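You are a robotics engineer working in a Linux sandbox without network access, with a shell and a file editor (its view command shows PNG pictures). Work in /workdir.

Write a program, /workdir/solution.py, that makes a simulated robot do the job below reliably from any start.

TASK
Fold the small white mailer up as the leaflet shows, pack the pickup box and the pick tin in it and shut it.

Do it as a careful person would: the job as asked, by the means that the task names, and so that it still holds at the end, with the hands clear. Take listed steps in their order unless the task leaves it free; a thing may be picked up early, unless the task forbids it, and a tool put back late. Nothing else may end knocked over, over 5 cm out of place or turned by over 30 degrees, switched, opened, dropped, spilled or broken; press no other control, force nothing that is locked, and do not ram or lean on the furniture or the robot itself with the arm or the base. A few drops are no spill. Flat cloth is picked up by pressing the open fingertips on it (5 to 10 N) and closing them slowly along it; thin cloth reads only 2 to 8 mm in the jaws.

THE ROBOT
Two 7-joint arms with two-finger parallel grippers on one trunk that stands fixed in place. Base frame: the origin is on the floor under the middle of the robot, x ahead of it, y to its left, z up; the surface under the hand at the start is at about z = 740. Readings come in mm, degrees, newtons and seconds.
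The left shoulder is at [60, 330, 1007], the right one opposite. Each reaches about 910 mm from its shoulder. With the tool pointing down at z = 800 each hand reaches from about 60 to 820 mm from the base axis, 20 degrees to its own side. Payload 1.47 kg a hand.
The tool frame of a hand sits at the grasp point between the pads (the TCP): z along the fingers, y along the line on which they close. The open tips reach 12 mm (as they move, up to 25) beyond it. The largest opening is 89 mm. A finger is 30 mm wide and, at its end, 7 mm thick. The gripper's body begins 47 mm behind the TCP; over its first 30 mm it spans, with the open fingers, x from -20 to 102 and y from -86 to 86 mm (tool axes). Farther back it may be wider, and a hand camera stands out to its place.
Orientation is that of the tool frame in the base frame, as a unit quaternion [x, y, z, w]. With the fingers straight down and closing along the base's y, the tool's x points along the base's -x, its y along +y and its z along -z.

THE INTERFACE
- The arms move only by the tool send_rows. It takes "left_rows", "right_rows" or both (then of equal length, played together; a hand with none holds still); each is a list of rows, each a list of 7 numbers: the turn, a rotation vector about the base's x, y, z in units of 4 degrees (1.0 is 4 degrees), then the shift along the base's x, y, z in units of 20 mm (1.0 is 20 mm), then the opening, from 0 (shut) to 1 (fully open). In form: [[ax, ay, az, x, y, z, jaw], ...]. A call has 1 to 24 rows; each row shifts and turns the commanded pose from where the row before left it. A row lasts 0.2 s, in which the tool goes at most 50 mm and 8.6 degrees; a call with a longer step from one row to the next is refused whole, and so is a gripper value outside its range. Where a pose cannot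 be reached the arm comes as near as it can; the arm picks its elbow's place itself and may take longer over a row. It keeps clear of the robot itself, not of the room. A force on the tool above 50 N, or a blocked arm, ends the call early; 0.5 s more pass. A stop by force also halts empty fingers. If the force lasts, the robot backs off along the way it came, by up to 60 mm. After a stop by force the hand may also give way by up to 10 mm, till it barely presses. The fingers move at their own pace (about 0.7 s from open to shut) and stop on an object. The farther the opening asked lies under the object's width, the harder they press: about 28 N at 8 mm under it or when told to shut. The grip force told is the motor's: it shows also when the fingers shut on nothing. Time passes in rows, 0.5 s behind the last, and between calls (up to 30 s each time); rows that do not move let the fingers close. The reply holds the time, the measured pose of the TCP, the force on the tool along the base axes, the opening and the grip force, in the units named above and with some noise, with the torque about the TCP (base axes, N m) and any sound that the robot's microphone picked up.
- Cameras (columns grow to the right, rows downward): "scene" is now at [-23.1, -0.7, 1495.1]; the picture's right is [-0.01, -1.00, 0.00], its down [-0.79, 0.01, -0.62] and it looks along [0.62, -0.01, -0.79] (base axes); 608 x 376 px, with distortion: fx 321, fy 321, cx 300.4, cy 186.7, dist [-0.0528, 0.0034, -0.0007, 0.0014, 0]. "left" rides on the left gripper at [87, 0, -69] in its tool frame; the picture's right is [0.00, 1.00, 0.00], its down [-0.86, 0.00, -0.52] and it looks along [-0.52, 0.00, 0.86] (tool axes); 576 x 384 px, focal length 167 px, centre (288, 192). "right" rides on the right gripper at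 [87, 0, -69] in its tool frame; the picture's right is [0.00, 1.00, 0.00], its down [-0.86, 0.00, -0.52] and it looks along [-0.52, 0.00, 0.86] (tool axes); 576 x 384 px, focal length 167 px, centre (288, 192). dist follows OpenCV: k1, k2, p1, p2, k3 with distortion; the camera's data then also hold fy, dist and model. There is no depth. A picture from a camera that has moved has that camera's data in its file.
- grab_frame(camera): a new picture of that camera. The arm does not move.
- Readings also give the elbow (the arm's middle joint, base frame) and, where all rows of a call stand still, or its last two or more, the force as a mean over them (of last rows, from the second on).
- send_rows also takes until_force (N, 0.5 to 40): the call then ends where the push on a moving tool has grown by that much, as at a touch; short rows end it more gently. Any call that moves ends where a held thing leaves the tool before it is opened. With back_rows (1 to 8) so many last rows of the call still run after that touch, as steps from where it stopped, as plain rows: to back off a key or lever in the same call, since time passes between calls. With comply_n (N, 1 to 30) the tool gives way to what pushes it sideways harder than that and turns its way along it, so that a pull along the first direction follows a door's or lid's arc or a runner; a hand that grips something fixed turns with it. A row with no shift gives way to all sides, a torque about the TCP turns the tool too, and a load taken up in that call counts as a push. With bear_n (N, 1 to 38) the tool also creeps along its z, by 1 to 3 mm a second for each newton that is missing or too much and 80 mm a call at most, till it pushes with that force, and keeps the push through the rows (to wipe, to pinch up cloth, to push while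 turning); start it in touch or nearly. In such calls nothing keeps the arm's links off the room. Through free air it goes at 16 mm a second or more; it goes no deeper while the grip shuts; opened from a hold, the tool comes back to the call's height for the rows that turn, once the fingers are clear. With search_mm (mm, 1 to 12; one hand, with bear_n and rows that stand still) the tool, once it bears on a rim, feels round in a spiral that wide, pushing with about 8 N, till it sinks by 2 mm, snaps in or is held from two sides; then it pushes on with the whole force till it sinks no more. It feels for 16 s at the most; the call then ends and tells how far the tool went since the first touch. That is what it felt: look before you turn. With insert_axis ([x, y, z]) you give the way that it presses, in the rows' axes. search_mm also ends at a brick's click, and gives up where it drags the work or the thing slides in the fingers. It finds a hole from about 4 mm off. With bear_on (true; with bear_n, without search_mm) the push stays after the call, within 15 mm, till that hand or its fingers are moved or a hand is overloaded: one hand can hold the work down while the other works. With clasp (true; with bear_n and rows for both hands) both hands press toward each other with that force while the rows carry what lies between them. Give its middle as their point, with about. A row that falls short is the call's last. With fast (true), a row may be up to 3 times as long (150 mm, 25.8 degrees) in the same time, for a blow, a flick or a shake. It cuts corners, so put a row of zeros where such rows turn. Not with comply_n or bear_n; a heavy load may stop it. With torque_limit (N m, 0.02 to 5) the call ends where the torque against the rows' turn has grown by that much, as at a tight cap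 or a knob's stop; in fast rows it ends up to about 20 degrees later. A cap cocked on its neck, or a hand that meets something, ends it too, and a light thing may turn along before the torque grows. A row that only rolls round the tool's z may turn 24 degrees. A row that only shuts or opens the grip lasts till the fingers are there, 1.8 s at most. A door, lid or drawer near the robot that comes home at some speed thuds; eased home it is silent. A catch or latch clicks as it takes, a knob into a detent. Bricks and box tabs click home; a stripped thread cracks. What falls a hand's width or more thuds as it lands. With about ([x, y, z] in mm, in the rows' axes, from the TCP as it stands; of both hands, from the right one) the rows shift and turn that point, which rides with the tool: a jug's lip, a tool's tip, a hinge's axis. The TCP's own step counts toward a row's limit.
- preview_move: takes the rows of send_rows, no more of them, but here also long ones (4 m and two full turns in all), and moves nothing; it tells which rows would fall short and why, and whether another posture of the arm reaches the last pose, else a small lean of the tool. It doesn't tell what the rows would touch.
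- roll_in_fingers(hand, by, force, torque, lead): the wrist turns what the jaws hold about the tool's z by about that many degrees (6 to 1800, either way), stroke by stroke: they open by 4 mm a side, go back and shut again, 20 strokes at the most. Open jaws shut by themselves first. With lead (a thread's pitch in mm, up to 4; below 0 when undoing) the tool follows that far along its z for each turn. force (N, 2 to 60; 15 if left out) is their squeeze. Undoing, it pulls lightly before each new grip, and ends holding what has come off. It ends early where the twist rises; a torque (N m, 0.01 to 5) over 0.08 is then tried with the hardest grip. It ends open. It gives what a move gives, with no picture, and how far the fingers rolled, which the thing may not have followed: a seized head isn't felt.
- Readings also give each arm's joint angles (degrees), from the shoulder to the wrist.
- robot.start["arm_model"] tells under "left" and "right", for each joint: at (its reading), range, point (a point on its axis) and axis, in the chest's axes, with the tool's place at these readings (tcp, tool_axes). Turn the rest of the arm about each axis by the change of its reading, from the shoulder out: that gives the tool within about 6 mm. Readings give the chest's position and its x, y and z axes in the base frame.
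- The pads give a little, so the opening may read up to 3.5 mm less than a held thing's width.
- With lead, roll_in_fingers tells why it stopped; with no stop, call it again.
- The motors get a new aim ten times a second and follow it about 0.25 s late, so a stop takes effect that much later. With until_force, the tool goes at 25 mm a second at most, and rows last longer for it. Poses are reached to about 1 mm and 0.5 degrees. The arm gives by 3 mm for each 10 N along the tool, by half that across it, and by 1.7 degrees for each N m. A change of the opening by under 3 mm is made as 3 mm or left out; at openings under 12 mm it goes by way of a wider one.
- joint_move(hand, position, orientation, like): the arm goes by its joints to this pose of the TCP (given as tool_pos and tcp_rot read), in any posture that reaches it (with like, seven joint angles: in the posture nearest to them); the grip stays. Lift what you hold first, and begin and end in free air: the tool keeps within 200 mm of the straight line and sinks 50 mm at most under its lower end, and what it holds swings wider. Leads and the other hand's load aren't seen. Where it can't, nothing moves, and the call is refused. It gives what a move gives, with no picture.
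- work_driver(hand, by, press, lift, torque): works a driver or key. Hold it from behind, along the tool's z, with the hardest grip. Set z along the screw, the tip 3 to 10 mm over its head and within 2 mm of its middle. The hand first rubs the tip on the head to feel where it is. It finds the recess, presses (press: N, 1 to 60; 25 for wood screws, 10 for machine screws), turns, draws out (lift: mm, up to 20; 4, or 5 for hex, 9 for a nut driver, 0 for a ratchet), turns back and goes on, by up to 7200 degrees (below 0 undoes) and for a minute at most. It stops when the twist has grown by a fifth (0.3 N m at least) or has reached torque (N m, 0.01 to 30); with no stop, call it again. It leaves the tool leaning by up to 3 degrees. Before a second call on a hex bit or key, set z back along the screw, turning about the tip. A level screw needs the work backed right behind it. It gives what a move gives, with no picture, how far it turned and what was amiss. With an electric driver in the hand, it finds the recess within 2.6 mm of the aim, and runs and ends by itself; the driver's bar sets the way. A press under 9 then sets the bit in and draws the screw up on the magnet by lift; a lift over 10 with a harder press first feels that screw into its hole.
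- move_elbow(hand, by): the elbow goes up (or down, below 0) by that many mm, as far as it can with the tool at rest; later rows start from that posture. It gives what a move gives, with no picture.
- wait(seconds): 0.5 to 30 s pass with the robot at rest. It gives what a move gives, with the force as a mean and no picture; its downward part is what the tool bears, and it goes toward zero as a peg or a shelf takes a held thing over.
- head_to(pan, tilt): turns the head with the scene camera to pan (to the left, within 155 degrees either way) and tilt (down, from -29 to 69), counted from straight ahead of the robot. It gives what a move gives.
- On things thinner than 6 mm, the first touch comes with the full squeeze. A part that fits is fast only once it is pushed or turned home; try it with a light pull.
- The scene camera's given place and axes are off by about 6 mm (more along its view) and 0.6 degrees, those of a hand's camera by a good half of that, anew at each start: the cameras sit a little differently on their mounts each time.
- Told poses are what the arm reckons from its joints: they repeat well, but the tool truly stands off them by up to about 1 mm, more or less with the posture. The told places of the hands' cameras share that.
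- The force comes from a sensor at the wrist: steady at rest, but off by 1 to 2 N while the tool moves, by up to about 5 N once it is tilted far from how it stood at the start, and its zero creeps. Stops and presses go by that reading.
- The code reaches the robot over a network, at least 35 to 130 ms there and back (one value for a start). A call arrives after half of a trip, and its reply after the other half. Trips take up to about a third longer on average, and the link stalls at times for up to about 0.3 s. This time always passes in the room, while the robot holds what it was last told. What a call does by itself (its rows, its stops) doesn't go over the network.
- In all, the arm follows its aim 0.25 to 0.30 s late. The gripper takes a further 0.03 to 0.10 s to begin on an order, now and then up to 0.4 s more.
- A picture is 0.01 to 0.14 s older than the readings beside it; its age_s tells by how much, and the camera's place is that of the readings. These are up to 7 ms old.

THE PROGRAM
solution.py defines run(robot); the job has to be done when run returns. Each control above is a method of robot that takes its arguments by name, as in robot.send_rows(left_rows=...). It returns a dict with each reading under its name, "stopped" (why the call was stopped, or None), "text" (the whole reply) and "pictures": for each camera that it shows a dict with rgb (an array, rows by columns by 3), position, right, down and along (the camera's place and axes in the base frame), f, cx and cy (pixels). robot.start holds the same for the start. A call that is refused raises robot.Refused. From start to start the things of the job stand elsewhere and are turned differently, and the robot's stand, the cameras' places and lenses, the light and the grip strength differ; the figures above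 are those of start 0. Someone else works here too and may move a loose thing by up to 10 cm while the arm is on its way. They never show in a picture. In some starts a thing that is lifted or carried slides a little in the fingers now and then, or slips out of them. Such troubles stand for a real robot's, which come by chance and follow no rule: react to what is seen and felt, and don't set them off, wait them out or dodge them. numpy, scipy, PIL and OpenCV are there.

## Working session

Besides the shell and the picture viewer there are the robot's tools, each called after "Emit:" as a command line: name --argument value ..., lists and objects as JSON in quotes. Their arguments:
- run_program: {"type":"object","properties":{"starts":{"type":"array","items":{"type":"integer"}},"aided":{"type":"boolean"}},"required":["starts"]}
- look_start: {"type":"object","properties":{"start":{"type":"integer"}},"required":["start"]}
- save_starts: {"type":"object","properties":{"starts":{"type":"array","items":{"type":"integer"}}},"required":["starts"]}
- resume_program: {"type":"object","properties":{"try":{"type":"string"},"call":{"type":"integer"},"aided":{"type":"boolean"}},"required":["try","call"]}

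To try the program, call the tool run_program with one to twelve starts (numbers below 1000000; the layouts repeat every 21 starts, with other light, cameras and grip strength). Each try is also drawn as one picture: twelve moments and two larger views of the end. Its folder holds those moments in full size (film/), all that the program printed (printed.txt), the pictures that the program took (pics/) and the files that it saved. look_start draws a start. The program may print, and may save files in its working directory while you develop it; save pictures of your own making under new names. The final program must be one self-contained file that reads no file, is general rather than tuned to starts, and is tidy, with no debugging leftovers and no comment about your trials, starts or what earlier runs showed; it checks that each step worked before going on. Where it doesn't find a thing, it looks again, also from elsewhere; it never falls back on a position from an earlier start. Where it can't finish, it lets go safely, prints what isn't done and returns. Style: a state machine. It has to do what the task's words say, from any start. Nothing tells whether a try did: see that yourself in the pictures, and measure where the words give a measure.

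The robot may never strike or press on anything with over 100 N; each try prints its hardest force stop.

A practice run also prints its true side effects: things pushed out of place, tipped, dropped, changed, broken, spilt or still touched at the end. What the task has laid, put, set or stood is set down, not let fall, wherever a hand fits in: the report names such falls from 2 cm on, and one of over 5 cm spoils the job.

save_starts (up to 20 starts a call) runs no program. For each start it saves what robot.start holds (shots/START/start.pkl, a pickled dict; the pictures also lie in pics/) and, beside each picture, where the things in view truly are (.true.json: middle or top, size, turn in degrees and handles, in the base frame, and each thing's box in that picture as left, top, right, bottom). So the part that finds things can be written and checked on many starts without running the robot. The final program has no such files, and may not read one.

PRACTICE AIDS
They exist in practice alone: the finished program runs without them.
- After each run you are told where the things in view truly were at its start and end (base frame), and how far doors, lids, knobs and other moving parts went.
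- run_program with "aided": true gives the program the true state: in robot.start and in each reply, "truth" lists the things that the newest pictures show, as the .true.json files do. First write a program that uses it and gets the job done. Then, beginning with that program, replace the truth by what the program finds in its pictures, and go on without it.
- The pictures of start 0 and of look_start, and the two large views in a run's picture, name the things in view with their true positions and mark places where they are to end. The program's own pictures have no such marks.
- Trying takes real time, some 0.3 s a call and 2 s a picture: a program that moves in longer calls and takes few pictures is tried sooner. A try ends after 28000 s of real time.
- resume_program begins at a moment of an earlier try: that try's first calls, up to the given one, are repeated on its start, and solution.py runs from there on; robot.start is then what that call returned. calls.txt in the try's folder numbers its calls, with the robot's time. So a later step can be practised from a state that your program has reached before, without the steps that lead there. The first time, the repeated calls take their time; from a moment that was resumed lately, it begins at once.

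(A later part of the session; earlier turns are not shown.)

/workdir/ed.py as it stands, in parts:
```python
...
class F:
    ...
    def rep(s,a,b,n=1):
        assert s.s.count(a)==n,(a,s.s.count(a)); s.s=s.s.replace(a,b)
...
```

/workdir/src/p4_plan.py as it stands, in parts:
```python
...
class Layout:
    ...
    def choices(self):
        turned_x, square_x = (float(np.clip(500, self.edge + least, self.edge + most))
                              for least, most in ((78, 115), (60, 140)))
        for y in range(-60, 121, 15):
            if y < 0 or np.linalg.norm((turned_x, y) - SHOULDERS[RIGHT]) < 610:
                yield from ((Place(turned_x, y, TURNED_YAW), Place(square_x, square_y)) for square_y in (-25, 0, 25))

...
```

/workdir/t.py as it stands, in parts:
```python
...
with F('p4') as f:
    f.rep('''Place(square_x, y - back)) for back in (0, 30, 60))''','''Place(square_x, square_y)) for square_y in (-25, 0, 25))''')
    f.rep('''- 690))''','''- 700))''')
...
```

```bash
cd /workdir && sed -n 1,400p src/p5_job.py
```

```text
# ---------------------------------------------------------------- hand poses at the mailer

def behind(point, out, lean, jaw=0, depth=0, step=12):
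    """Pushing toward the base from the direction out, the wrist leaning away from it.

    The point is on the front edge of the shut fingers, or on the far pad of the open ones, depth above its end.
    """
    rot = upright(Y if out[0] else X, out, lean)
    across = np.sign(rot[:, 1] @ out) * (-jaw / 2 if jaw else 6.5)
    return jaws_at(np.asarray(point, float) + across * rot[:, 1] + depth * rot[:, 2], rot, jaw, step)


def on_end_wall(end, v, angle, lean, out=1.5, step=12):
    """Pushing near the top of the back or front wall as it stands at this angle."""
    up, outward = vec(end * cosd(angle), 0, sind(angle)), vec(end * sind(angle), 0, -cosd(angle))
    radius = np.interp(angle, (100, 140), (50, 52))
    return behind(vec(end * 54, v, 1.5) + radius * up + out * outward, end * X, lean, step=step)


def on_ear(side, end, angle, step=15):
    """Pushing an ear as it stands at this angle; the wrist leans clear of the lid and of the other hand."""
    if end > 0:
        swing, lean = np.interp(angle, (0, 30, 60, 90, 120), (0, 10, 30, 60, 85)), np.interp(angle, (30, 120), (35, 28))
    else:
        swing, lean = np.interp(angle, (60, 150), (0, -50)), np.interp(angle, (60, 150), (20, 25))
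    along, normal = vec(-end * sind(angle), side * cosd(angle), 0), vec(end * cosd(angle), side * sind(angle), 0)
    rot = upright(side * Y, vec(-sind(swing), side * cosd(swing), 0), lean)
    return against(vec(end * 56, side * 85, 24) + 36 * along + 1.5 * normal, normal, rot, step)


def at_side_wall(side, w, z, lean=0, step=15):
    """The inner edge of the shut finger ends at (w, z), the wrist leaning outward."""
    rot = upright(-side * Y, side * Y, lean)
    return Way(vec(0, side * w, z) - 15 * rot[:, 0], rot, 0, step)


def astride(side, inner, z, outer, lean=0, step=8):
    """The jaws across a side wall: the inner pad's end at (inner, z), the outer one's at w = outer."""
    jaw = (outer - inner) / cosd(lean)
    middle = vec(0, side * (inner + outer) / 2, z - jaw / 2 * sind(lean))
    return jaws_at(middle, upright(-X, side * Y, lean), jaw, step)


def lid_axes(tilt):
    """Along the lid from its hinge, and out of its inner face. The lid is shut at a tilt of 0 and upright at 90."""
    return vec(-cosd(tilt), 0, sind(tilt)), vec(-sind(tilt), 0, -cosd(tilt))


def on_lid(tilt, along, v=0, depth=0):
    up, inward = lid_axes(tilt)
    return vec(54.6, v, 60.7) + along * up + depth * inward


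def on_flap(tilt, fold, along, clear=0):
    """A point on the flap's outer face, or clear of it."""
    ahead, inward = lid_axes(tilt - fold)
    return on_lid(tilt, 104.8) + along * ahead - (1.5 + clear) * inward


def beside_lid(side, tilt, w, depth, jaw, swing=0, step=15):
    """Reaching in from the side with the jaws across the lid; the front pad ends at w, depth before the lid.

    The wrist is swung round to the front by swing.
    """
    up, inward = lid_axes(tilt)
    wrist, front = cosd(swing) * side * Y + sind(swing) * inward, cosd(swing) * inward - sind(swing) * side * Y
    rot = tool(-wrist * cosd(18) - up * sind(18), up)
    return jaws_at(on_lid(tilt, 55, side * w, depth) - jaw / 2 * front, rot, jaw, step)


def spanning(rear, front, step):
    """The left hand from above, with the ends of its two pads at these points."""
    return jaws_at((rear + front) / 2, tool(np.cross(Y, rear - front), -Y), np.linalg.norm(rear - front), step)


def over_crease(tilt, fold):
    """One pad on the lid and one on the flap, which keeps the flap folded as the lid comes down."""
    return spanning(on_lid(tilt, np.interp(tilt, (70, 92), (78, 91)), 0, -1.5), on_flap(tilt, fold, 33), 12)


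def backward(slope):
    return vec(cosd(slope), 0, -sind(slope))


# ---------------------------------------------------------------- the job

class State(Enum):
    SURVEY = auto()
    TURN_BLANK = auto()
    LIFT_LID = auto()
    BACK_WALL = auto()
    LIFT_FRONT = auto()
    FRONT_WALL = auto()
    SQUARE_UP = auto()
    RIGHT_EARS = auto()
    LEFT_EARS = auto()
    LEFT_WALL = auto()
    RIGHT_WALL = auto()
    PACK_BOX = auto()
    PACK_TIN = auto()
    WINGS = auto()
    SHUT_LID = auto()
    DONE = auto()


class Job:
    """The state machine. Each step looks, acts, checks the result and names the next state, or raises Setback."""

    ATTEMPTS = 4
    PASSES = 12  # A state also repeats after moving an item aside, and for each further slide of the blank.

    def __init__(self, robot):
        self.robot, self.arms = robot, Arms(robot)
        self.mounts = {camera: np.zeros(6) for camera in ("scene", "left", "right")}
        self.edge = self.layout = self.mailer = None
        self.folds, self.loose, self.items = {}, set(), {}
        self.state, self.setbacks = State.SURVEY, Counter()

    def run(self):
        passes = Counter()
        while self.state is not State.DONE:
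            passes[self.state] += 1
            if self.setbacks[self.state] >= self.ATTEMPTS or passes[self.state] > self.PASSES:
                print("Not done:", ", ".join(s.name for s in State if self.state.value <= s.value < State.DONE.value))
                return
            try:
                self.state = self.step()
            except (Setback, self.robot.Refused) as trouble:
                print(f"{self.state.name}: {trouble}")
                self.setbacks[self.state] += 1
                self.let_go()
        print("The mailer is folded, packed and shut.")

    def step(self):
        return {
            State.SURVEY: self.survey,
            State.TURN_BLANK: self.turn_blank,
            State.LIFT_LID: self.lift_lid,
            State.BACK_WALL: self.back_wall,
            State.LIFT_FRONT: self.lift_front,
            State.FRONT_WALL: self.front_wall,
            State.SQUARE_UP: self.square_up,
            State.RIGHT_EARS: lambda: self.ears(RIGHT, State.LEFT_EARS),
            State.LEFT_EARS: lambda: self.ears(LEFT, State.LEFT_WALL),
            State.LEFT_WALL: self.left_wall,
            State.RIGHT_WALL: self.right_wall,
            State.PACK_BOX: self.pack_box,
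            State.PACK_TIN: self.pack_tin,
            State.WINGS: self.wings,
            State.SHUT_LID: self.shut_lid,
        }[self.state]()

    # ---- looking

    def view(self, camera):
        return View(camera, self.robot.grab_frame(camera=camera)["pictures"][camera], self.mounts, self.edge)

    def locate(self, *hands):
        """Measures where the mailer is with these hands' cameras, and works in its frame from now on."""
        for hand in hands:
            self.arms.settle(hand)
        faces = mailer_faces(self.folds, self.loose)
        views = [self.view(NAME[hand]) for hand in hands]
        place, share = fit(views, faces, CARD_TINT, self.mailer)
        if share < 0.6:
            views.append(self.view("scene"))
            yaws = self.mailer.yaw + np.arange(-48, 49, 6)
            guesses = [view.search(faces, CARD_TINT, self.mailer, (140, 140), yaws)[0] for view in views]
            place, share = max([(place, share)] + [fit(views, faces, CARD_TINT, guess) for guess in guesses],
                               key=lambda result: result[1])
            require(share > 0.45, "the mailer is not to be seen")
        self.mailer = self.arms.frame = place
        return views

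    def confirm(self, *hands):
        """Looks once more from close by; the mailer has to be about where it was."""
        before = self.mailer
        self.locate(*hands)
        require(self.mailer.distance(before) < 15 and abs(wrap(self.mailer.yaw - before.yaw)) < 6, "the mailer has moved")

    def bare(self, views, otherwise):
        """Whether the table shows where the mailer would, if its creases stood otherwise."""
        table = rectangle(self.edge + 8, self.edge + 330, -420, 420) + TABLE * Z
        wood = total = 0
        for view in views:
            region = view.silhouette(mailer_faces(self.folds | otherwise), self.mailer) & view.covering(table)
            region = (region > grown(view.silhouette(mailer_faces(self.folds), self.mailer), 3)) & ~view.dark
            wood, total = wood + np.sum(region & view.wooden()), total + np.sum(region)
        return total < 30 or wood / total > 0.6

    def find(self, item, views):
        """Where the item lies on the table, by the first of these views that shows it, or None."""
        near, span = (self.items[item], (130, 130)) if self.items[item] else (Place(self.edge + 200, 0), (200, 600))
        for view in views:
            place, match = view.spot(item, near, span)
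            if match > (0.25 if view.camera == "scene" else 0.4):
                return place
        return None

    # ---- hands

    def park(self, hand, camera=90):
        """Takes a hand up and aside, into a good posture. Its camera's heading: 0 ahead, 90 outward, -90 inward."""
        arms = self.arms
        arms.frame = Place(min(self.mailer.x - 50, self.edge + 90), self.mailer.y)
        tip, spot = arms.aim(hand).tip, vec(0, hand * 270, 250)
        arms.go(hand, Way(vec(tip[0], tip[1], max(tip[2], 130))), Way(spot, arms.unwound(hand)))
        arms.settle(hand)
        arms.repose(hand, Way(spot, upright(heading(hand * camera))))
        arms.frame = self.mailer

    def let_go(self):
        """Opens the jaws and draws each hand back along its fingers, last the one that holds the mailer down."""
        arms = self.arms

        def draw_back(hand):
            tip, rot = arms.local(*arms.measured(hand))
            jaw = np.clip(arms.width(hand) + 12, 70 * (tip[2] > 90), OPEN)
            arms.go(hand, Way(tip, rot, jaw, rows=3), Way(tip - (tip[2] < 200) * 90 * rot[:, 2], step=15))

        hands = sorted(HANDS, key=lambda hand: arms.force(hand)[2])
        for action in (draw_back, lambda hand: self.mailer and self.park(hand, 0)):
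            for hand in hands:
                try:
                    action(hand)
                except (Setback, self.robot.Refused) as trouble:
                    print(f"While letting go: {trouble}")

    def pinch(self, hand, what):
        self.arms.go(hand, Way(jaw=0, rows=3))
        require(1.5 < self.arms.width(hand) < 6, f"the {what} is not in the jaws")

    def crease(self, hand, end, v, first, last):
        """Bends an end wall far over, so that it springs back to about upright."""
        arms = self.arms
        zero = arms.force(hand)
        arms.go(hand, *(on_end_wall(end, v, angle, 42) for angle in first),
                *(on_end_wall(end, v, angle, lean) for angle, lean in ((120, 40), (140, 33), (155, 28))))
        for angle in last:
            if np.linalg.norm(arms.force(hand) - zero) < 27:
                arms.go(hand, on_end_wall(end, v, angle, 25, step=5))
        resisted = np.linalg.norm(arms.force(hand) - zero) > 4
        arms.go(hand, *(on_end_wall(end, v, angle, lean, 4, 20) for angle, lean in ((150, 30), (120, 40), (90, 42))),
                behind((end * 115, v, 45), end * X, 42, step=20))
        require(resisted, "the wall was not under the finger")

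    def steady(self, hand):
        """One hand holds the base down, leaning out of the other's way."""
        rot = upright(hand * Y, hand * Y, 20)
        self.arms.go(hand, Way((-10, hand * 60, 120), rot, 0))
        self.arms.hold_down(hand, (0, hand * 30, CARD), rot, 22)

    @staticmethod
    def lookout(hand):
        return Way((0, hand * 150, 150), upright(hand * Y), 0)

    # ---- finding things and making room

    def survey(self):
        arms = self.arms
        arms.frame = Place(0, 0)
        for hand in HANDS:
            arms.repose(hand, Way((340, hand * 500, 250), upright(hand * Y)))
        self.robot.head_to(pan=(0, 15, -15)[self.setbacks[State.SURVEY] % 3], tilt=54)
        self.edge = None
        scene = self.view("scene")
        self.edge, faces = scene.edge, mailer_faces({})
        place, score = scene.search(faces, CARD_TINT, Place(self.edge + 180, 0), (200, 320), range(-180, 180, 6))
        require(score > 0.5, "the mailer is not to be seen")
        place = fit([scene], faces, CARD_TINT, place)[0]

        # Two views by each hand tell both where the blank is and how the cameras sit on their mounts.
        views, arms.frame = [scene], Place(min(place.x, self.edge + 150, 580), place.y)
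        for cameras in ({hand: hand * Y for hand in HANDS}, {hand: X for hand in HANDS}):
            arms.move({hand: [Way((0, hand * 140, 170), upright(cameras[hand]), 0), Way(rows=2)] for hand in HANDS})
            views += [self.view(NAME[hand]) for hand in HANDS]
        self.mailer, share = fit(views, faces, CARD_TINT, place, calibrate=True)
        require(share > 0.8, "the pictures of the mailer do not agree")
        self.edge = table_edge(scene)
        self.items = dict.fromkeys((BOX, TIN))
        self.items = {item: self.find(item, views) for item in self.items}
        require(all(self.items.values()), "the pickup box or the pick tin is not to be seen")
        self.layout = Layout(scene, self.edge, self.mailer, self.items)
        return State.TURN_BLANK

    def make_room(self, views):
        """Moves aside an item that lies where the mailer or the fingers are going to be; tells whether it did."""
        flat = self.mailer if self.state is State.TURN_BLANK else None
        turned = self.layout.turned if self.state.value <= State.SQUARE_UP.value else None
        room = self.layout.room(flat, turned, self.layout.square if turned else self.mailer)
        for item in self.items:
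            self.items[item] = self.find(item, views) or self.items[item]
            if not self.items[item]:
                self.look_around_for(item)
                return True
        for item, place in self.items.items():
            if self.layout.overlaps(room, item, place):
                others = sum(self.layout.footprint(other, at) for other, at in self.items.items() if other is not item)
                hand = self.pick(item)
                spot = self.layout.spot_for(item, self.arms.frame, hand, room | others)
                self.arms.go(hand, Way((0, 0, 20), step=10), holding=True)
                self.arms.frame = spot
                self.arms.go(hand, Way((0, 0, 20), step=20), holding=True)
                self.set_down(hand, item, (0, 0, 0))
                self.items[item] = spot
                self.park(hand)
                return True
        return False

    def pick(self, item):
        """Grips an item where it lies, in whose frame the arms are then; gives the hand that holds it."""
        arms = self.arms
        if not self.items[item]:
            self.look_around_for(item)
        hand = LEFT if self.items[item].y > self.mailer.y else RIGHT

        def gripped_at(place, camera):
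            return Place(place.x, place.y, camera + (item is BOX) * wrap(place.yaw - camera, 180))

        grip = gripped_at(self.items[item], hand * (-105 if item is BOX else -135))
        self.park(-hand)
        self.park(hand, hand * grip.yaw)
        jaw, heights = item.width + 26, [110, 38]
        for _ in range(6):
            arms.frame = grip
            arms.go(hand, jaws_at((0, 0, heights[0]), upright(X), jaw), Way(rows=2))
            seen = self.find(item, [self.view(NAME[hand])])
            if seen or heights[0] > 100:
                self.items[item] = seen
                require(seen, f"the {item.name} is no longer there")
            heights = heights[1:] if seen and seen.distance(grip) < 25 else [110, 38]
            grip = gripped_at(self.items[item], grip.yaw)
            if not heights:
                break
        require(not heights, f"the {item.name} does not stay put")
        arms.frame = grip
        require(not arms.go(hand, jaws_at((0, 0, 26), upright(X), jaw), jaws_at((0, 0, 7), upright(X), jaw, 5),
                            until_force=6), f"a finger came down on the {item.name}")
        arms.go(hand, jaws_at((0, 0, 7), upright(X), item.width).but(jaw=0), Way(rows=2))
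        require(abs(arms.width(hand) - item.width) < 4, f"the {item.name} is not squarely in the jaws")
        return hand

    def look_around_for(self, item):
        """Searches the whole table, with the hands out of the head's view and then with the hands' cameras."""
        arms = self.arms
        for hand in HANDS:
            self.park(hand)
        arms.frame = Place(0, 0)
        arms.move({hand: [Way((340, hand * 500, 250))] for hand in HANDS})
        self.items[item] = self.find(item, [self.view("scene")])
        for y in (380, 220):
            if not self.items[item]:
                arms.move({hand: [Way((self.edge + 60, hand * y, 250), upright(X), OPEN)] for hand in HANDS})
                self.items[item] = self.find(item, [self.view(NAME[hand]) for hand in HANDS])
        require(self.items[item], f"the {item.name} is not to be seen")

    def set_down(self, hand, item, point):
        """Lowers the held item until it stands at this point, and lets go of it."""
        arms, rot = self.arms, self.arms.aim(hand).rot
        low = jaws_at(np.add(point, (0, 0, 4)), rot, item.width, 5).but(jaw=0)
        arms.go(hand, low, holding=True, until_force=4)
        require(arms.tip(hand)[2] < low.tip[2] + 14, f"the {item.name} came down on something")
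        tip = arms.tip(hand)
        arms.go(hand, Way(tip, jaw=item.width + 8), Way(rows=2), Way(tip + 38 * Z, step=15))

    # ---- the end walls

    def turn_blank(self):
        arms = self.arms
        if self.make_room(self.locate(*HANDS)):
            return self.state
        slide = self.layout.next_slide(self.mailer)
        middle = slide.start.toward(slide.end, 0.5).yaw
        rots = {hand: upright(X if abs(wrap(hand * middle + 10)) < 90 else -X) for hand in HANDS}
        for hand in HANDS:
            self.park(hand, hand * (self.mailer.yaw + 180 * (rots[hand][0, 0] < 0)))

        def fingers(spread, z, step=40):
            return {hand: Way(corner + spread * np.sign(corner) + z * Z, rots[hand], 0, step)
                    for hand, corner in slide.corners.items()}

        def move(*stations):
            arms.move({hand: [station[hand] for station in stations] for hand in HANDS})

        move(fingers(10, 150), fingers(10, 70))
        self.confirm(*HANDS)
        move(fingers(10, 9), fingers(10, 3, 6), fingers(10, -1.5, 1.5), fingers(-1, -1.5, 8))
        grip, route = fingers(-1, -1.5), [self.mailer.toward(slide.end, share) for share in np.linspace(0, 1, 15)[1:]]
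        move(*({hand: self.carried(grip[hand], place) for hand in HANDS} for place in route))
        self.mailer = arms.frame = route[-1]
        move(fingers(5, 0), fingers(10, 70), fingers(10, 150))
        self.locate(*HANDS)
        require(self.mailer.distance(slide.end) < 12 and abs(wrap(self.mailer.yaw - slide.end.yaw)) < 5,
                "the mailer did not follow the fingers")
        return State.LIFT_LID if slide.end is self.layout.turned else self.state

    def carried(self, way, place):
        """Where a waypoint on the mailer gets to when the mailer moves to this place."""
        return Way(self.mailer.to_local(place.to_base(way.tip)), turn(Z, place.yaw - self.mailer.yaw) @ way.rot)
```

```bash
cd /workdir && sed -n 400,780p src/p5_job.py
```

```text
        return Way(self.mailer.to_local(place.to_base(way.tip)), turn(Z, place.yaw - self.mailer.yaw) @ way.rot)

    def hold_for_back_wall(self):
        """The left hand holds the base down, leaning clear of the lid. False if an item had to be moved first."""
        arms, rot = self.arms, upright(Y, -X, 37)
        for hand in HANDS:
            self.park(hand, hand * (self.mailer.yaw + 90))
        arms.move({LEFT: [Way((-60, 60, 150), upright(Y), 0)], RIGHT: [Way((270, -40, 170), upright(Y), 0)]})
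        if self.make_room(self.locate(*HANDS)):
            return False
        arms.go(LEFT, Way((-40, 0, 110), rot, 0))
        arms.hold_down(LEFT, (-20, 0, CARD), rot, 18, (3, 0))
        self.confirm(RIGHT)
        return True

    def prise_flap(self):
        """Lifts the blank's far edge by a pad's friction on it, so that it stays a little off the table."""
        arms = self.arms

        def pad(clear, z, step):
            return behind((270 + clear, 0, z), X, 6, 70, step=step)

        arms.go(RIGHT, pad(12, 40, 40), pad(12, 9, 15))
        zero, touch = arms.force(RIGHT), pad(0, 0, 4)
        arms.go(RIGHT, pad(12, 3, 6), pad(12, 0, 1.5), touch, touch.but(tip=touch.tip - arms.give(RIGHT, 6 * X)))
        arms.push(RIGHT, vec(-6, 0, -3), zero, np.array([X, Z]))
        require((arms.force(RIGHT) - zero)[0] > 3.6, "the finger did not find the card's edge")
        start = arms.aim(RIGHT).tip
        arms.go(RIGHT, *(Way(start + 180 * vec(cosd(a) - 1, 0, sind(a)), step=4 if a <= 5 else 10)
                         for a in (2.5, 5, 11, 17, 24, 30, 36)), Way(rows=2))
        load = arms.force(RIGHT)
        arms.go(RIGHT, pad(15, 106, 20), Way(rows=2))
        require(np.linalg.norm(load - arms.force(RIGHT)) > 0.8, "the card's edge slipped off the finger")

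    def lift_lid(self):
        """Gets the jaws round the far edge and swings the lid up, which bends the back wall half way."""
        arms = self.arms
        if "back" in self.folds:
            return State.BACK_WALL
        if not self.hold_for_back_wall():
            return self.state
        self.prise_flap()

        def radial(angle, radius):
            return vec(54 + radius * cosd(angle), 0, radius * sind(angle))

        arms.go(RIGHT, behind((295, 0, 60), X, 25, 70, step=40), behind((285, 0, 6), X, 25, 70, step=20),
                *(behind(radial(angle, 212), X, lean, 70, depth, 18)
                  for angle, depth, lean in ((4, 11, 25), (12, 20, 28), (24, 26, 33), (36, 29, 36))))
        self.pinch(RIGHT, "flap")
        self.folds.update(back=45, lid=10)
        self.loose.add("back")
        arms.go(RIGHT, *(Way(radial(angle, radius), upright(Y, X, lean), step=25) for angle, radius, lean in (
            (55, 181, 30), (70, 181, 18), (85, 181, 6), (100, 181, -4), (108, 181, -7), (95, 179, -3), (80, 178, 10),
            (62, 177, 28))))
        arms.go(RIGHT, Way(jaw=53), Way(radial(58, 235)))
        return State.BACK_WALL

    def back_wall(self):
        arms = self.arms
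        if arms.force(LEFT)[2] < 8 and not self.hold_for_back_wall():
            return self.state
        arms.go(RIGHT, Way((260, 0, 150), upright(Y, X, 42), 0), Way((230, 0, 60)), behind((150, 0, 38), X, 42, step=40))
        self.crease(RIGHT, 1, 0, (60, 80, 100), (163, 170, 176))
        self.folds.update({"back": 73, "lid": -18} | {("back ear", side): -16 for side in HANDS})
        arms.move({LEFT: [Way((-30, 0, 30)), Way((-135, 0, 70), upright(Y))],
                   RIGHT: [Way(), Way((200, 0, 110)), Way((220, 0, 270), upright(Y))]})
        return State.LIFT_FRONT

    def look_along_the_middle(self):
        self.park(LEFT, self.mailer.yaw + 90)
        self.arms.move({LEFT: [Way((-150, 28, 150), upright(Y), 0)], RIGHT: [Way((190, -20, 270), upright(Y), 0)]})
        return self.locate(*HANDS)

    def lift_front(self):
        """Tips the mailer back by its flap, so that the left hand can pinch the front wall and bend it up."""
        arms = self.arms
        if "front" in self.folds:
            return State.FRONT_WALL
        if self.make_room(self.look_along_the_middle()):
            return self.state

        def on_flap_end(tipped, clear=0):
            point = vec(89, 0, 165) + clear * vec(sind(34), 0, cosd(34))
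            return Way(54 * X + turn(Y, tipped) @ point, upright(Y, X, 34 + tipped), step=15)

        def on_wall(tipped, angle, radius=38):
            crease = vec(54 - 108 * cosd(tipped), -28, 2.5 + 108 * sind(tipped))
            return Way(crease + radius * vec(-cosd(angle), 0, sind(angle)), upright(Y, -X, 90 - angle), step=15)

        arms.move({RIGHT: [on_flap_end(0, 70).but(jaw=60, step=40), on_flap_end(0)],
                   LEFT: [on_wall(23, 23, 100).but(jaw=50, step=40)]})
        self.pinch(RIGHT, "flap")
        arms.go(RIGHT, *map(on_flap_end, (9, 18, 27)))
        arms.go(LEFT, on_wall(23, 23))
        self.pinch(LEFT, "front wall")
        arms.go(RIGHT, Way(jaw=50, rows=3), on_flap_end(27, 60), Way((240, 0, 200)), Way((220, 0, 270), upright(Y)))
        self.folds["front"] = 58
        self.loose.add("front")
        arms.go(LEFT, on_wall(15, 35), on_wall(7, 48), *(on_wall(0, angle) for angle in (60, 80, 100, 120, 100, 80, 62)))
        arms.go(LEFT, Way(jaw=40, rows=3), on_wall(0, 62, 120))
        return State.FRONT_WALL

    def front_wall(self):
        arms = self.arms
        if self.make_room(self.look_along_the_middle()):
            return self.state
        arms.go(RIGHT, Way((15, 28, 270)), Way((15, 28, 100)))
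        arms.hold_down(RIGHT, (20, 28, CARD), upright(Y), 23, (-6, 0))
        self.confirm(LEFT)
        arms.go(LEFT, Way((-150, -50, 50), upright(Y, -X, 42), 0), on_end_wall(-1, -50, 30, 42, step=25))
        self.crease(LEFT, -1, -50, (45, 60, 80, 100), (163,))
        self.folds.update({"front": 80} | {("front ear", side): -28 for side in HANDS})
        arms.move({LEFT: [Way(), Way((-110, -50, 100), upright(Y), 40)],
                   RIGHT: [Way((10, 28, 60)), Way((10, 28, 270))]})
        return State.SQUARE_UP

    def grip_front_wall(self, hand, lean):
        """Pinches the front wall from above, which also sets it upright; gives the waypoint of the grip."""
        grip = Way(vec(-54, hand * 42, 22), upright(hand * Y, hand * Y, lean))
        self.arms.go(hand, Way(grip.tip - 8 * X - 85 * grip.rot[:, 2], grip.rot, 50), Way(grip.tip - 8 * X, step=20),
                     grip.but(jaw=0, rows=3))
        require(1.5 < self.arms.width(hand) < 6, "the front wall is not in the jaws")
        self.folds["front"] = 90
        return grip

    def leave_front_wall(self, hand):
        tip, rot, *_ = self.arms.aim(hand)
        self.arms.go(hand, Way(jaw=30), Way(rows=2), Way(tip - 70 * rot[:, 2], step=25))

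    def square_up(self):
        """Draws the mailer by its front wall to where it stands square before the robot."""
        arms, goal = self.arms, self.layout.square
        arms.move({LEFT: [Way((-110, 45, 150), upright(Y), 40)], RIGHT: [Way((150, -120, 270), upright(Y), 0)]})
        self.locate(*HANDS)
        grip = self.grip_front_wall(LEFT, 0)
        arms.go(LEFT, *(self.carried(grip, self.mailer.toward(goal, share)) for share in np.linspace(0, 1, 12)[1:]))
        self.mailer = arms.frame = goal
        self.leave_front_wall(LEFT)
        return State.RIGHT_EARS

    # ---- the ears and the side walls

    def look_from_both_sides(self):
        """Locates the mailer with both hands free, after moving aside whatever is in the way."""
        for _ in range(3):
            for hand in HANDS:
                self.park(hand)
            self.arms.move({hand: [self.lookout(hand)] for hand in HANDS})
            if not self.make_room(self.locate(*HANDS)):
                break

    def ears(self, side, following):
        arms = self.arms
        self.look_from_both_sides()
        self.steady(-side)
        self.confirm(side)
        for end in (1, -1):
            arms.go(side, Way((end * 60, side * 190, 100), on_ear(side, end, 0).rot, 0),
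                    Way((end * 108, side * 185, 45)), Way((end * 108, side * 124, 30)),
                    *(on_ear(side, end, angle) for angle in (0, 30, 60, 90, 120, 145, 163)))
            arms.go(side, *(on_ear(side, end, angle, 20) for angle in (145, 120, 90, 65)),
                    Way((end * 25, side * 150, 45)), Way((0, side * 170, 100)))
        arms.move({side: [self.lookout(side)], -side: [Way((0, -side * 45, 60)), Way((0, -side * 90, 130))]})
        self.folds.update({"front": 81, "back": 73, ("front ear", side): 80, ("back ear", side): 80})
        views = self.locate(side)
        require(all(self.bare(views, {(ear, side): -10}) for ear in ("front ear", "back ear")), "an ear still stands out")
        return following

    def raise_side_wall(self, side):
        """Stands the side wall up and takes its top between the open jaws; the other hand holds the front wall."""
        arms = self.arms

        def at(w, z, lean=0, step=15):
            return at_side_wall(side, w, z, lean, step)

        def arc(angle, lean, radius=85):
            return at(88.2 + radius * cosd(angle), 1.5 + radius * sind(angle), lean)

        grip = self.grip_front_wall(-side, 20)
        self.locate(side)
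        # Ears that stand out would jam the wall, so they are pushed in once more.
        arms.go(side, Way((0, side * 150, 25), upright(side * Y), 36), Way((0, side * 84, 25), step=15),
                Way((0, side * 150, 40)), Way((0, side * 240, 130), upright(X), 0))
        # The mailer is tipped, so that the fingers get under the wall's edge.
        pivot, tipped = vec(0, -side * 88, 0), turn(side * X, 9)
        arms.move({side: [at(235, 110, 10, 40), at(230, 24, 34, 30), at(190, 22, 34)],
                   -side: [Way(pivot + tipped @ (grip.tip - pivot), tipped @ grip.rot)]})
        arms.move({side: [Way(), arc(15, 34), arc(30, 34), arc(45, 34), arc(60, 34), arc(75, 30), arc(90, 20, 88),
                          arc(100, 10, 92), at(62, 93)], -side: [grip.but(tip=grip.tip - 2 * Z, rows=3)]})
        arms.go(side, Way((0, side * 69, 93), upright(-X), 0))
        self.folds["outer", side] = 90
        self.loose.add(("outer", side))
        require(self.bare([self.view(NAME[side])], {("outer", side): 0}), "the side wall has not come up")
        arms.go(side, *(astride(side, 69, 93, 69 + jaw) for jaw in (12, 25, 38, 50)), astride(side, 52, 82, 102, step=10))

    def roll_inner_wall(self, side):
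        """Rolls the inner wall over the ears, lets its tabs drop into their slots and presses them home."""
        arms, heard = self.arms, self.arms.clicks
        arms.go(side, *(astride(side, *station) for station in (
            (45, 72, 98, 5), (43, 64, 94, 15), (43, 60, 90, 20), (42, 44, 90, 15), (47, 30, 90, 10), (54, 20, 90, 5),
            (58, 16, 90), (60, 16, 90))))
        arms.go(side, astride(side, 66, 16, 90), astride(side, 72, 16, 90).but(rows=2),
                astride(side, 77, 16, 90).but(rows=2))
        # The pinch brings the tabs over their slots, and the pads drag them in.
        arms.go(side, astride(side, 80, 19, 90).but(jaw=7.5, rows=3))
        require(7 < arms.width(side) < 13, "the side wall is not doubled between the jaws")
        for force in (18, 27, 35):
            arms.push(side, -force * Z, np.zeros(3), enough=lambda: arms.clicks > heard or arms.tip(side)[2] < 9)
        arms.go(side, Way(arms.tip(side) - arms.give(side, 5 * Z), step=6))
        arms.go(side, Way(jaw=14, rows=2))
        arms.go(side, astride(side, 60, 16, 100).but(rows=2), astride(side, 60, 90, 100, step=25),
                Way((0, side * 80, 95), jaw=0))
        arms.hold_down(side, (0, side * 80, RIM), upright(-X), 20)
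        arms.go(side, Way((0, side * 80, 66), step=6), Way((0, side * 90, 110)))
        require(arms.clicks > heard, "the tabs did not click home")
        self.folds.update({"front": 90, "back": 90} | {(name, side): 90 for name in (
            "outer", "top", "inner", "front ear", "back ear")})
        self.loose -= {("outer", side)}

    def left_wall(self):
        arms = self.arms
        self.look_from_both_sides()
        self.raise_side_wall(LEFT)

        # The right hand draws its two ears together, which stands both end walls upright.
        def brace(u, z, jaw, step=40):
            return jaws_at((u, -86, z), upright(-Y), jaw, step)

        self.leave_front_wall(RIGHT)
        arms.go(RIGHT, self.lookout(RIGHT).but(jaw=88))
        self.locate(RIGHT)
        arms.go(RIGHT, brace(3, 80, 88), brace(3, 68, 88), brace(2, 52, 88, 5))
        arms.go(RIGHT, brace(1, 50, 80), brace(0, 48, 72), brace(-1, 47, 64), brace(-2, 46, 56), brace(-3, 45, 50),
                Way(rows=2))
        self.roll_inner_wall(LEFT)
        arms.go(RIGHT, Way((0, -86, 75)), Way((0, -140, 130), jaw=0))
        return State.RIGHT_WALL

    def right_wall(self):
        self.look_from_both_sides()
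        self.raise_side_wall(RIGHT)
        self.roll_inner_wall(RIGHT)
        self.leave_front_wall(LEFT)
        self.folds["lid"], self.loose = -17, {"lid"}
        return State.PACK_BOX

    # ---- packing

    def pack(self, item, v):
        """Sets an item down in the mailer, lengthwise from front to back; gives the hand that did."""
        arms = self.arms
        hand = self.pick(item)
        arms.go(hand, Way((0, 0, 100), step=25), holding=True)
        arms.frame = self.mailer
        arms.go(hand, Way((0, hand * 170, 100), upright(heading(hand * -160))), Way((2, v, 100), upright(-X)),
                Way(rows=2), holding=True)
        self.locate(hand)
        arms.go(hand, Way((2, v, 78), upright(-X)), holding=True)
        self.set_down(hand, item, (2, v, CARD))
        return hand

    def packed(self, hand, item):
        """Draws the hand out and looks whether the item lies in the mailer."""
        self.arms.go(hand, Way(vec(*self.arms.aim(hand).tip[:2], 110), step=25), Way((0, 0, 130), jaw=OPEN), Way(rows=2))
        view = self.locate(hand)[0]
        floor = view.covering(self.mailer.to_base(rectangle(-52, 52, -79, 79) + 20 * Z))
        require(view.shows_on_card(item.mark, floor), f"the {item.name} is not in the mailer")
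        del self.items[item]
        self.arms.go(hand, Way((0, hand * 150, 150), jaw=0))

    def pack_box(self):
        hand = self.pack(BOX, 15)
        self.arms.go(hand, Way((2, -22, 47), jaw=0, rows=3), Way((2, -22, 9), step=15), Way((2, 15, 9), step=8),
                     Way((2, 7, 12)))
        self.packed(hand, BOX)
        return State.PACK_TIN

    def pack_tin(self):
        self.packed(self.pack(TIN, -16), TIN)
        return State.WINGS

    # ---- the lid

    def fold_wing(self, side):
        """Sweeps a wing round with the front pad and squeezes it against the lid."""
        def at(w, depth, opening, step=15):
            return beside_lid(side, 92, w, depth, opening, step=step)

        arc = [at(77.2 + 38 * cosd(a) + 1.5 * sind(a), 38 * sind(a) - 1.5 * cosd(a) - lag, 56)
               for a, lag in ((0, 8), (25, 7), (50, 7), (75, 7), (95, 3), (115, 0))]
        self.arms.go(side, at(150, -14, 20, 40), at(114, -14, 20), *arc, at(48, 33, 54), at(44, 24, 36))
        self.arms.go(side, at(44, 17, 22).but(rows=2), at(44, 6.5, 8).but(jaw=0, rows=3))
        require(5.5 < self.arms.width(side) < 12, "the wing is not folded in the jaws")

    def leave_wing(self, side):
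        """Lets the wing spring back slowly, and draws it on to a right angle."""
        self.arms.go(side, *(beside_lid(side, 92, *station) for station in (
            (46, 28, 38), (46, 45, 58), (47, 56, 70), (48, 38, 70, 40), (62, 40, 70, 40, 5), (62, 40, 70, 40),
            (54, 60, 70, 40), (150, 60, 70, 10, 30))))
        self.folds["wing", side] = 92

    def wings(self):
        arms = self.arms
        for hand in HANDS:
            self.park(hand, -90)
        arms.move({hand: [Way((0, hand * 135, 130), upright(-hand * Y), 0)] for hand in HANDS})
        self.locate(*HANDS)
        tilt = 90 - self.folds["lid"]
        arms.move({LEFT: [beside_lid(LEFT, tilt, 170, 20, 40, step=40)],
                   RIGHT: [beside_lid(RIGHT, 92, 190, -14, 20, step=40)]})

        def pinch(angle):
            return beside_lid(LEFT, angle, 62, 1.5, 3, step=40).but(jaw=0)

        arms.go(LEFT, beside_lid(LEFT, tilt, 62, 20, 40, step=30), pinch(tilt).but(rows=3))
        require(1.5 < arms.width(LEFT) < 5.5, "the lid is not in the jaws")

        # The lid is stood upright, and the mailer is drawn to where the left hand can reach over it.
        goal = Place(min(self.mailer.x, max(self.edge + 62, 480)), float(np.clip(self.mailer.y, 10, 40)))
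        arms.move({LEFT: [pinch((tilt + 92) / 2), pinch(92), self.carried(pinch(92), goal).but(step=15)],
                   RIGHT: [Way(), Way(), self.carried(arms.aim(RIGHT), goal)]})
        self.mailer = arms.frame = goal
        self.folds["lid"] = -2
        self.fold_wing(RIGHT)
        arms.go(LEFT, beside_lid(LEFT, 92, 62, 20, 40), beside_lid(LEFT, 92, 150, 20, 40, step=40))
        self.fold_wing(LEFT)
        self.leave_wing(LEFT)
        return State.SHUT_LID

    def shut_lid(self):
        arms = self.arms

        def rear_pad(fold, clear, slope, step=15):
            point = on_flap(92, fold, 37, clear)
            return spanning(point, point - 40 * backward(slope), step)

        def front_pad(fold, clear, slope):
            point = on_flap(92, fold, 33, clear)
            return spanning(point + 50 * backward(slope), point, 15)

        def on_top(tilt, slope, step=6):
            point = on_lid(tilt, 78, 0, -1.5)
            return spanning(point, point - 36 * backward(slope), step)

        # While the right hand keeps the lid up, the left creases the flap and takes it over.
        first = rear_pad(0, 20, 0, 40)
        arms.go(LEFT, Way(first.tip + (-40, 170, 0)), first.but(tip=first.tip + 120 * Y), first,
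                *(rear_pad(*station) for station in ((0, 3, 0), (15, 0, 0), (30, 0, 0), (50, 0, 0), (70, 0, 0),
                                                     (85, 0, -8), (104, 0, -15))))
        arms.go(LEFT, rear_pad(75, 0, 0), rear_pad(50, 5, 5), rear_pad(40, 14, 8))
        arms.go(LEFT, front_pad(45, 12, 8), front_pad(60, 4, 8), front_pad(80, 0, 8), front_pad(95, 0, 8),
                over_crease(92, 108))
        self.leave_wing(RIGHT)

        # The right hand backs the mailer up as the left brings the lid down and the flap in behind the front wall.
        stop = against(vec(55.5, 0, 38), X, tool(vec(-0.55, 1.1, -1), X))
        arms.go(RIGHT, stop.but(tip=stop.tip + (30, -150, 60)), Way(stop.tip + 20 * X), Way(stop.tip + 2 * X, step=10))
        arms.go(LEFT, *(over_crease(*station) for station in ((80, 110), (65, 110), (50, 113), (40, 115), (32, 116),
                                                              (26, 116), (21, 115))))
        arms.go(LEFT, on_top(16, -27), on_top(10, -13), on_top(4, 4), on_top(0, 12), on_top(-4, 12).but(rows=3))
        arms.go(LEFT, on_top(10, 12), on_top(40, 12, 20), Way((0, 150, 170), upright(-Y)))
        arms.go(RIGHT, Way(stop.tip + (20, -40, 20)), Way(stop.tip + (10, -170, 100)))
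        self.folds.update(lid=90, flap=90)
        for hand in HANDS:
            self.park(hand)
        arms.move({hand: [self.lookout(hand)] for hand in HANDS})
        require(self.bare(self.locate(*HANDS), {"lid": 50, "flap": 30}), "the lid sprang open")
        for hand in HANDS:
            self.park(hand)
        return State.DONE


def run(robot):
    Job(robot).run()
```

```bash
cd /workdir && cat build.py && cat lg.py vf.py && cat ed.py && ls
```

```text
"""build.py [final] [from=RUN:STATE[:call]] [stop=STATE] [sb=N] [hook=file]"""
import sys,glob,re
o=dict(a.split('=') if '=' in a else (a,1) for a in sys.argv[1:])
src=''.join(open(f).read() for f in sorted(glob.glob('/workdir/src/p*.py')))
if 'final' not in o:
    res=None
    if 'from' in o:
      res=[]
      for spec in o['from'].split(','):
        r,st,*c=spec.split(':')
        for d in glob.glob(f'/workdir/runs/{r}*'):
          for f in sorted(glob.glob(d+f'/st_{int(c[0]):03d}_{st}.b64' if c else d+f'/st_*_{st}.b64'))[:1]:
            res.append(open(f).read()); print('resume: try',d.split('/')[-1],'call',int(re.search(r'/st_(\d+)',f)[1]))
    src+=open('/workdir/overlay.py').read()+f"\nHOOK=None\nRESUME={res!r}\nSTOP_AT={o.get('stop')!r}\nTRUTH={'truth' in o}\nMAX_SETBACKS={int(o.get('sb',0))}\n"
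    if 'hook' in o: src+=open(o['hook']).read()
open(o.get('out','/workdir/solution.py'),'w').write(src)
compile(src,'solution.py','exec')
"""lg.py RUN [from_call [to_call]] [-v] : condensed log"""
import sys,glob,re
a=[x for x in sys.argv[1:] if x!='-v']; verbose='-v' in sys.argv
for d in sorted(glob.glob(f'/workdir/runs/{a[0]}'+('' if 'start' in a[0] else '*'))):
    print('#####',d.split('/')[-1]); lo=a[1] if len(a)>1 else '0'; hi=a[2] if len(a)>2 else '9999'; n=0; on=False
    for l in open(d+'/log.txt'):
        l=l.rstrip(); m=re.match(r'(\d+) [\d.]+ ',l)
        if m: n=int(m[1])
        if not on and (n>=int(lo) if lo.isdigit() else l.startswith('===== '+lo)): on=True
        elif on and (n>int(hi) if hi.isdigit() else l.startswith('===== '+hi)): print(l[:200]); break
        if not on: continue
        l=re.sub(r'^(\d+) [\d.]+ ',r'\1 ',l); l=re.sub(r'locate:\d+>','',l); l=re.sub(r'(-?\d+\.\d)(?=[, ])',lambda m:'%.0f'%float(m[1]) if 'err' not in l and 'w'+m[1] not in l else m[1],l)
        l=l.replace(',741,',',').replace(' w0.0','').replace('(the readings are from after the stop)','').replace('the force on the tool changed by as much as was asked; the commanded pose now lies on the row\'s li','touch')
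        if not verbose:
            if m and l.endswith('#') : continue
            if l.startswith('   fit'):
                if ' 34 ' in l: print('   fit',l[-4:],end='')
                continue
            l=re.sub(r'\|[lr] \S+ (F\S+)( w\S+)?',r'|h\1',l)
        print(l[:200])
"""vf.py RUN n n ... [t]: draw frames with the model at the true place (t: with true folds)"""
exec(open('/workdir/fr.py').read())
K={'F':'front','B':'back','L':'lid','T':'flap'}
for c,s in (('l',1),('r',-1)):
    K.update({c+'fe':('front ear',s),c+'be':('back ear',s),c+'w':('wing',s),c+'o':('outer',s),c+'t':('top',s),c+'i':('inner',s)})
def tf(r): return {K[k]:v for k,v in r['A'].items()}
if __name__=='__main__':
    ims=[]; F=None
    for a in sys.argv[1:]:
        if a=='t': continue
        if a[0]=='0' and len(a)>=3: F=frames(a); continue
        r=F[int(a)]; v=view(r)
        ims.append(draw(v,mailer_faces(tf(r) if 't' in sys.argv else r['folds'],r['loose']),CARD_TINT,true(r),sc=1.6))
    grid(ims,2)
"""helper for edits: from ed import *; with F('p5') as f: f.rep(a,b)"""
import glob
class F:
    def __init__(s,k): s.p=glob.glob(f'/workdir/src/{k}*.py')[0]; s.s=open(s.p).read()
    def __enter__(s): return s
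    def __exit__(s,t,*a):
        if t is None: open(s.p,'w').write(s.s)
    def rep(s,a,b,n=1):
        assert s.s.count(a)==n,(a,s.s.count(a)); s.s=s.s.replace(a,b)
    def between(s,a,b,new):
        i=s.s.index(a); j=s.s.index(b,i+1); s.s=s.s[:i]+new+s.s[j:]
build.py
cal.py
cal2.py
cal3.py
chk.py
cmp.py
e1.py
e2.py
ed.py
ev.py
fitc.py
fr.py
geo.py
h1.py
h2.py
h3.py
js.py
kin.py
lg.py
lib.py
mk.py
mock.py
mont.py
ortho.py
overlay.py
pics
rec.py
runs
shots
show.py
solution.py
src
src_048
src_055
src_058
start0
t.py
t2.py
t3.py
t4.py
t5.py
tab.py
top.py
tv.py
v
vf.py
```

```bash
cd /workdir && python3 - <<'E'
from ed import *
with F('p4') as f:
    f.rep("for square_y in (-25, 0, 25))","for square_y in square_ys)")
    f.rep("""        for y in range(-60, 121, 15):
""","""        square_ys = (0,) if square_x < 490 else (-20, 0, 20)
        for y in range(-60, 121, 15):
""")
E
cat mock.py | head -80; timeout 400 python3 mock.py | grep -v "crease.*arms close\|jump\|^The mailer\|shut_lid.*close\|near end [0-6]$" | head -80
```

```text
"""kinematic mock: python errors, reach, joint limits, arm-arm distance"""
import os,sys,glob,pickle,json,traceback
src=''.join(open(f).read() for f in sorted(glob.glob('/workdir/src/p*.py')))
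open('/tmp/mock_src.py','w').write(src)
exec(compile(src,'/tmp/mock_src.py','exec'))
np.set_printoptions(precision=0,suppress=True,linewidth=200)
def load(s):
    st=pickle.load(open(f'/workdir/shots/{s}/start.pkl','rb')); T={}
    for f in glob.glob(f'/workdir/shots/{s}/pics/*.true.json'):
        for t in json.load(open(f))['things']: T[t['name']]=t
    return st,T
def seg(p,q,r,s):
    a=np.linspace(p,q,8)[:,None]; b=np.linspace(r,s,8)[None]
    return np.linalg.norm(a-b,axis=2).min()
class Mock:
    class Refused(Exception): pass
    def __init__(s,st):
        s.start=st; s.ch={h:Chain(st,h) for h in HANDS}; s.q={h:np.array(st[NAME[h]+'_joint angles']) for h in HANDS}
        s.p={h:np.array(st[NAME[h]+'_tool_pos']) for h in HANDS}; s.R={h:Rotation.from_quat(st[NAME[h]+'_tcp_rot']).as_matrix() for h in HANDS}
        s.w={h:89 for h in HANDS}; s.t=0; s.bad={}; s.calls=0; s.pics=0; s.trace=[]
    def where(s): return '>'.join([f'{f.name}:{f.lineno}' for f in traceback.extract_stack() if f.name in Job.__dict__ and f.name not in('run','step')][:2])
    def flag(s,k,v):
        k=(s.where(),k); s.bad[k]=max(s.bad.get(k,0),v)
    def ik(s,h):
        c=s.ch[h]; q=s.q[h].copy()
        for k in range(25):
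            at,R,P,A=c.forward(q); e=np.r_[(s.p[h]-at)/300,cv2.Rodrigues(s.R[h]@R.T)[0].ravel()]
            if np.abs(e).max()<1e-3: break
            J=np.vstack([np.cross(A,at-P).T/300,A.T]); d=J.T@np.linalg.solve(J@J.T+1e-3*np.eye(6),e)
            q=np.clip(q+np.degrees(d*min(1,.3/np.abs(d).max())),c.range[:,0],c.range[:,1])
        err=np.linalg.norm(e)*300
        if err>3:
            s.flag(NAME[h]+' reach',err)
            if VERB: print('     reach',s.where(),NAME[h],q,'%.0f'%err)
        if np.abs(q-s.q[h]).max()>28: s.flag(NAME[h]+' jump',np.abs(q-s.q[h]).max())
        m=np.minimum(q-c.range[:,0],c.range[:,1]-q)
        if m.min()<10: s.flag(NAME[h]+' J%d near end'%(m.argmin()+1),10-m.min())
        s.q[h]=q
    def reply(s):
        r=dict(stopped=None,text='',time_s=s.t); s.calls+=1
        for h in HANDS:
            n=NAME[h]; r.update({n+'_tool_pos':s.p[h].tolist(),n+'_tcp_rot':Rotation.from_matrix(s.R[h]).as_quat().tolist(),n+'_contact_force':[0,0,9*(h==LEFT and s.p[h][2]<775)],n+'_moment':[0,0,0],n+'_width':s.w[h],n+'_joint angles':s.q[h].tolist()})
        return r
    def gap(s):
        L={}
        for h in HANDS:
            at,R,P,A=s.ch[h].forward(s.q[h]); L[h]=[(P[1],P[3],55),(P[3],P[5],50),(P[5],at-160*R[:,2],45),(at-160*R[:,2],at-70*R[:,2],42),(at+R@vec(30,0,-85),at+R@vec(95,0,-85),16)]
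        g=min(seg(a[0],a[1],b[0],b[1])-a[2]-b[2] for a in L[1] for b in L[-1])
        if g<10: s.flag('arms close (10-gap)',10-g)
    def send_rows(s,left_rows=None,right_rows=None,**o):
        rows={LEFT:left_rows,RIGHT:right_rows}; n=len(left_rows or right_rows); assert n<=24
        if left_rows and right_rows: assert len(left_rows)==len(right_rows)
        for k in range(n):
            for h in HANDS:
                if rows[h]:
                    r=np.array(rows[h][k])
                    if np.linalg.norm(r[3:6])*20>50 or np.linalg.norm(r[:3])*4>8.6: s.flag('LONG ROW',np.linalg.norm(r[3:6])*20)
                    s.p[h]=s.p[h]+r[3:6]*20; s.R[h]=cv2.Rodrigues(np.radians(r[:3]*4))[0]@s.R[h]; s.w[h]=r[6]*89; s.ik(h)
            s.gap(); s.trace.append((s.where(),{h:(s.p[h].copy(),s.R[h].copy(),s.w[h]) for h in HANDS}))
        s.t+=.2*n+.6
        if VERB and os.environ.get('J'): print('  ',s.where(),*[s.q[h] for h in HANDS if rows[h]])
        return s.reply()
    def joint_move(s,hand,position,orientation,like):
        h=LEFT if hand=='left' else RIGHT; s.t+=1+np.abs(s.q[h]-like).max()/45; s.p[h]=np.array(position); s.R[h]=Rotation.from_quat(orientation).as_matrix(); s.q[h]=np.array(like); s.ik(h)
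        if VERB: print('   joint_move',hand,s.where(),s.q[h])
        return s.reply()
    def head_to(s,**k): return s.reply()
    def grab_frame(s,camera): s.pics+=1; return dict(pictures={camera:s.start['pictures']['scene']})
def require(c,m):
    if not c and ('room' in m): print('   REQ',m)
VERB=len(sys.argv)==2
class MJob(Job):
    def view(s,c):
        s.robot.pics+=1
        if not hasattr(s,'v'): s.v=View('scene',s.robot.start['pictures']['scene'],s.mounts)
        return s.v
    def locate(s,*h,**k): s.robot.pics+=len(h); s.arms.frame=s.mailer; return [s.v]
    def bare(s,*a): return True
    def find(s,item,views):
        return s.items.get(item) or Place(*T[item.name]['centre'][:2],T[item.name]['yaw']*(item is BOX))
start 0 edge 392 turned [500.  30. -80.] square [500. -20.   0.] t 512 calls 229 pics 50
   moved pickup box in TURN_BLANK to [697. 272. -77.]
   moved pick tin in TURN_BLANK to [ 689. -416.  135.]
start 1 edge 482 turned [560. -60. -80.] square [542.   0.   0.] t 575 calls 257 pics 58
      shut_lid:1530>leave_wing:1474 right J7 near end 9
   moved pickup box in TURN_BLANK to [583. 316. -78.]
start 2 edge 388 turned [500.  90. -80.] square [500.   0.   0.] t 547 calls 244 pics 54
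start 3 edge 436 turned [514.  75. -80.] square [500.   0.   0.] t 517 calls 230 pics 50
   moved pickup box in TURN_BLANK to [ 515.  320. -112.]
start 4 edge 340 turned [455.  30. -80.] square [480.   0.   0.] t 563 calls 252 pics 60
   moved pick tin in TURN_BLANK to [ 639. -288.  135.]
start 5 edge 428 turned [506.  30. -80.] square [500.   0.   0.] t 553 calls 245 pics 54
   moved pickup box in TURN_BLANK to [623. 272. -84.]
start 6 edge 424 turned [502.  15. -80.] square [500.   0.   0.] t 561 calls 252 pics 60
start 7 edge 442 turned [520.  30. -80.] square [502.   0.   0.] t 517 calls 230 pics 50
   moved pickup box in TURN_BLANK to [555. 292. -75.]
start 8 edge 332 turned [447.  45. -80.] square [472.   0.   0.] t 545 calls 245 pics 54
   moved pickup box in TURN_BLANK to [ 627.  276. -111.]
start 9 edge 424 turned [502.  30. -80.] square [500.   0.   0.] t 550 calls 244 pics 54
   moved pick tin in TURN_BLANK to [ 639. -356.  135.]
start 10 edge 428 turned [506. -45. -80.] square [500. -20.   0.] t 547 calls 243 pics 54
   moved pick tin in TURN_BLANK to [ 535. -260.  135.]
start 11 edge 324 turned [439. 120. -80.] square [464.   0.   0.] t 549 calls 244 pics 54
      left_wall:1412>roll_inner_wall:1376 left J7 near end 10
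   moved pickup box in TURN_BLANK to [559. 296. -89.]
start 12 edge 376 turned [491.  45. -80.] square [500. -20.   0.] t 548 calls 243 pics 54
   moved pick tin in TURN_BLANK to [ 623. -284.  135.]
start 13 edge 380 turned [495.  30. -80.] square [500.   0.   0.] t 549 calls 244 pics 54
   moved pick tin in TURN_BLANK to [ 621. -272.  135.]
start 14 edge 378 turned [493.  30. -80.] square [500.   0.   0.] t 549 calls 244 pics 54
   moved pickup box in TURN_BLANK to [ 569.  284. -119.]
start 15 edge 326 turned [441.  30. -80.] square [466.   0.   0.] t 552 calls 246 pics 54
   moved pick tin in TURN_BLANK to [ 573. -312.  135.]
start 16 edge 330 turned [445.  30. -80.] square [470.   0.   0.] t 547 calls 245 pics 54
   moved pick tin in TURN_BLANK to [ 631. -272.  135.]
start 17 edge 392 turned [500.  60. -80.] square [500.   0.   0.] t 549 calls 244 pics 54
start 18 edge 342 turned [457.  90. -80.] square [482.   0.   0.] t 514 calls 230 pics 50
   moved pickup box in TURN_BLANK to [583. 272. -77.]
start 19 edge 428 turned [506. -15. -80.] square [500. -20.   0.] t 549 calls 243 pics 54
   moved pick tin in TURN_BLANK to [ 621. -248.  135.]
start 20 edge 374 turned [489.  90. -80.] square [500.   0.   0.] t 549 calls 244 pics 54
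```

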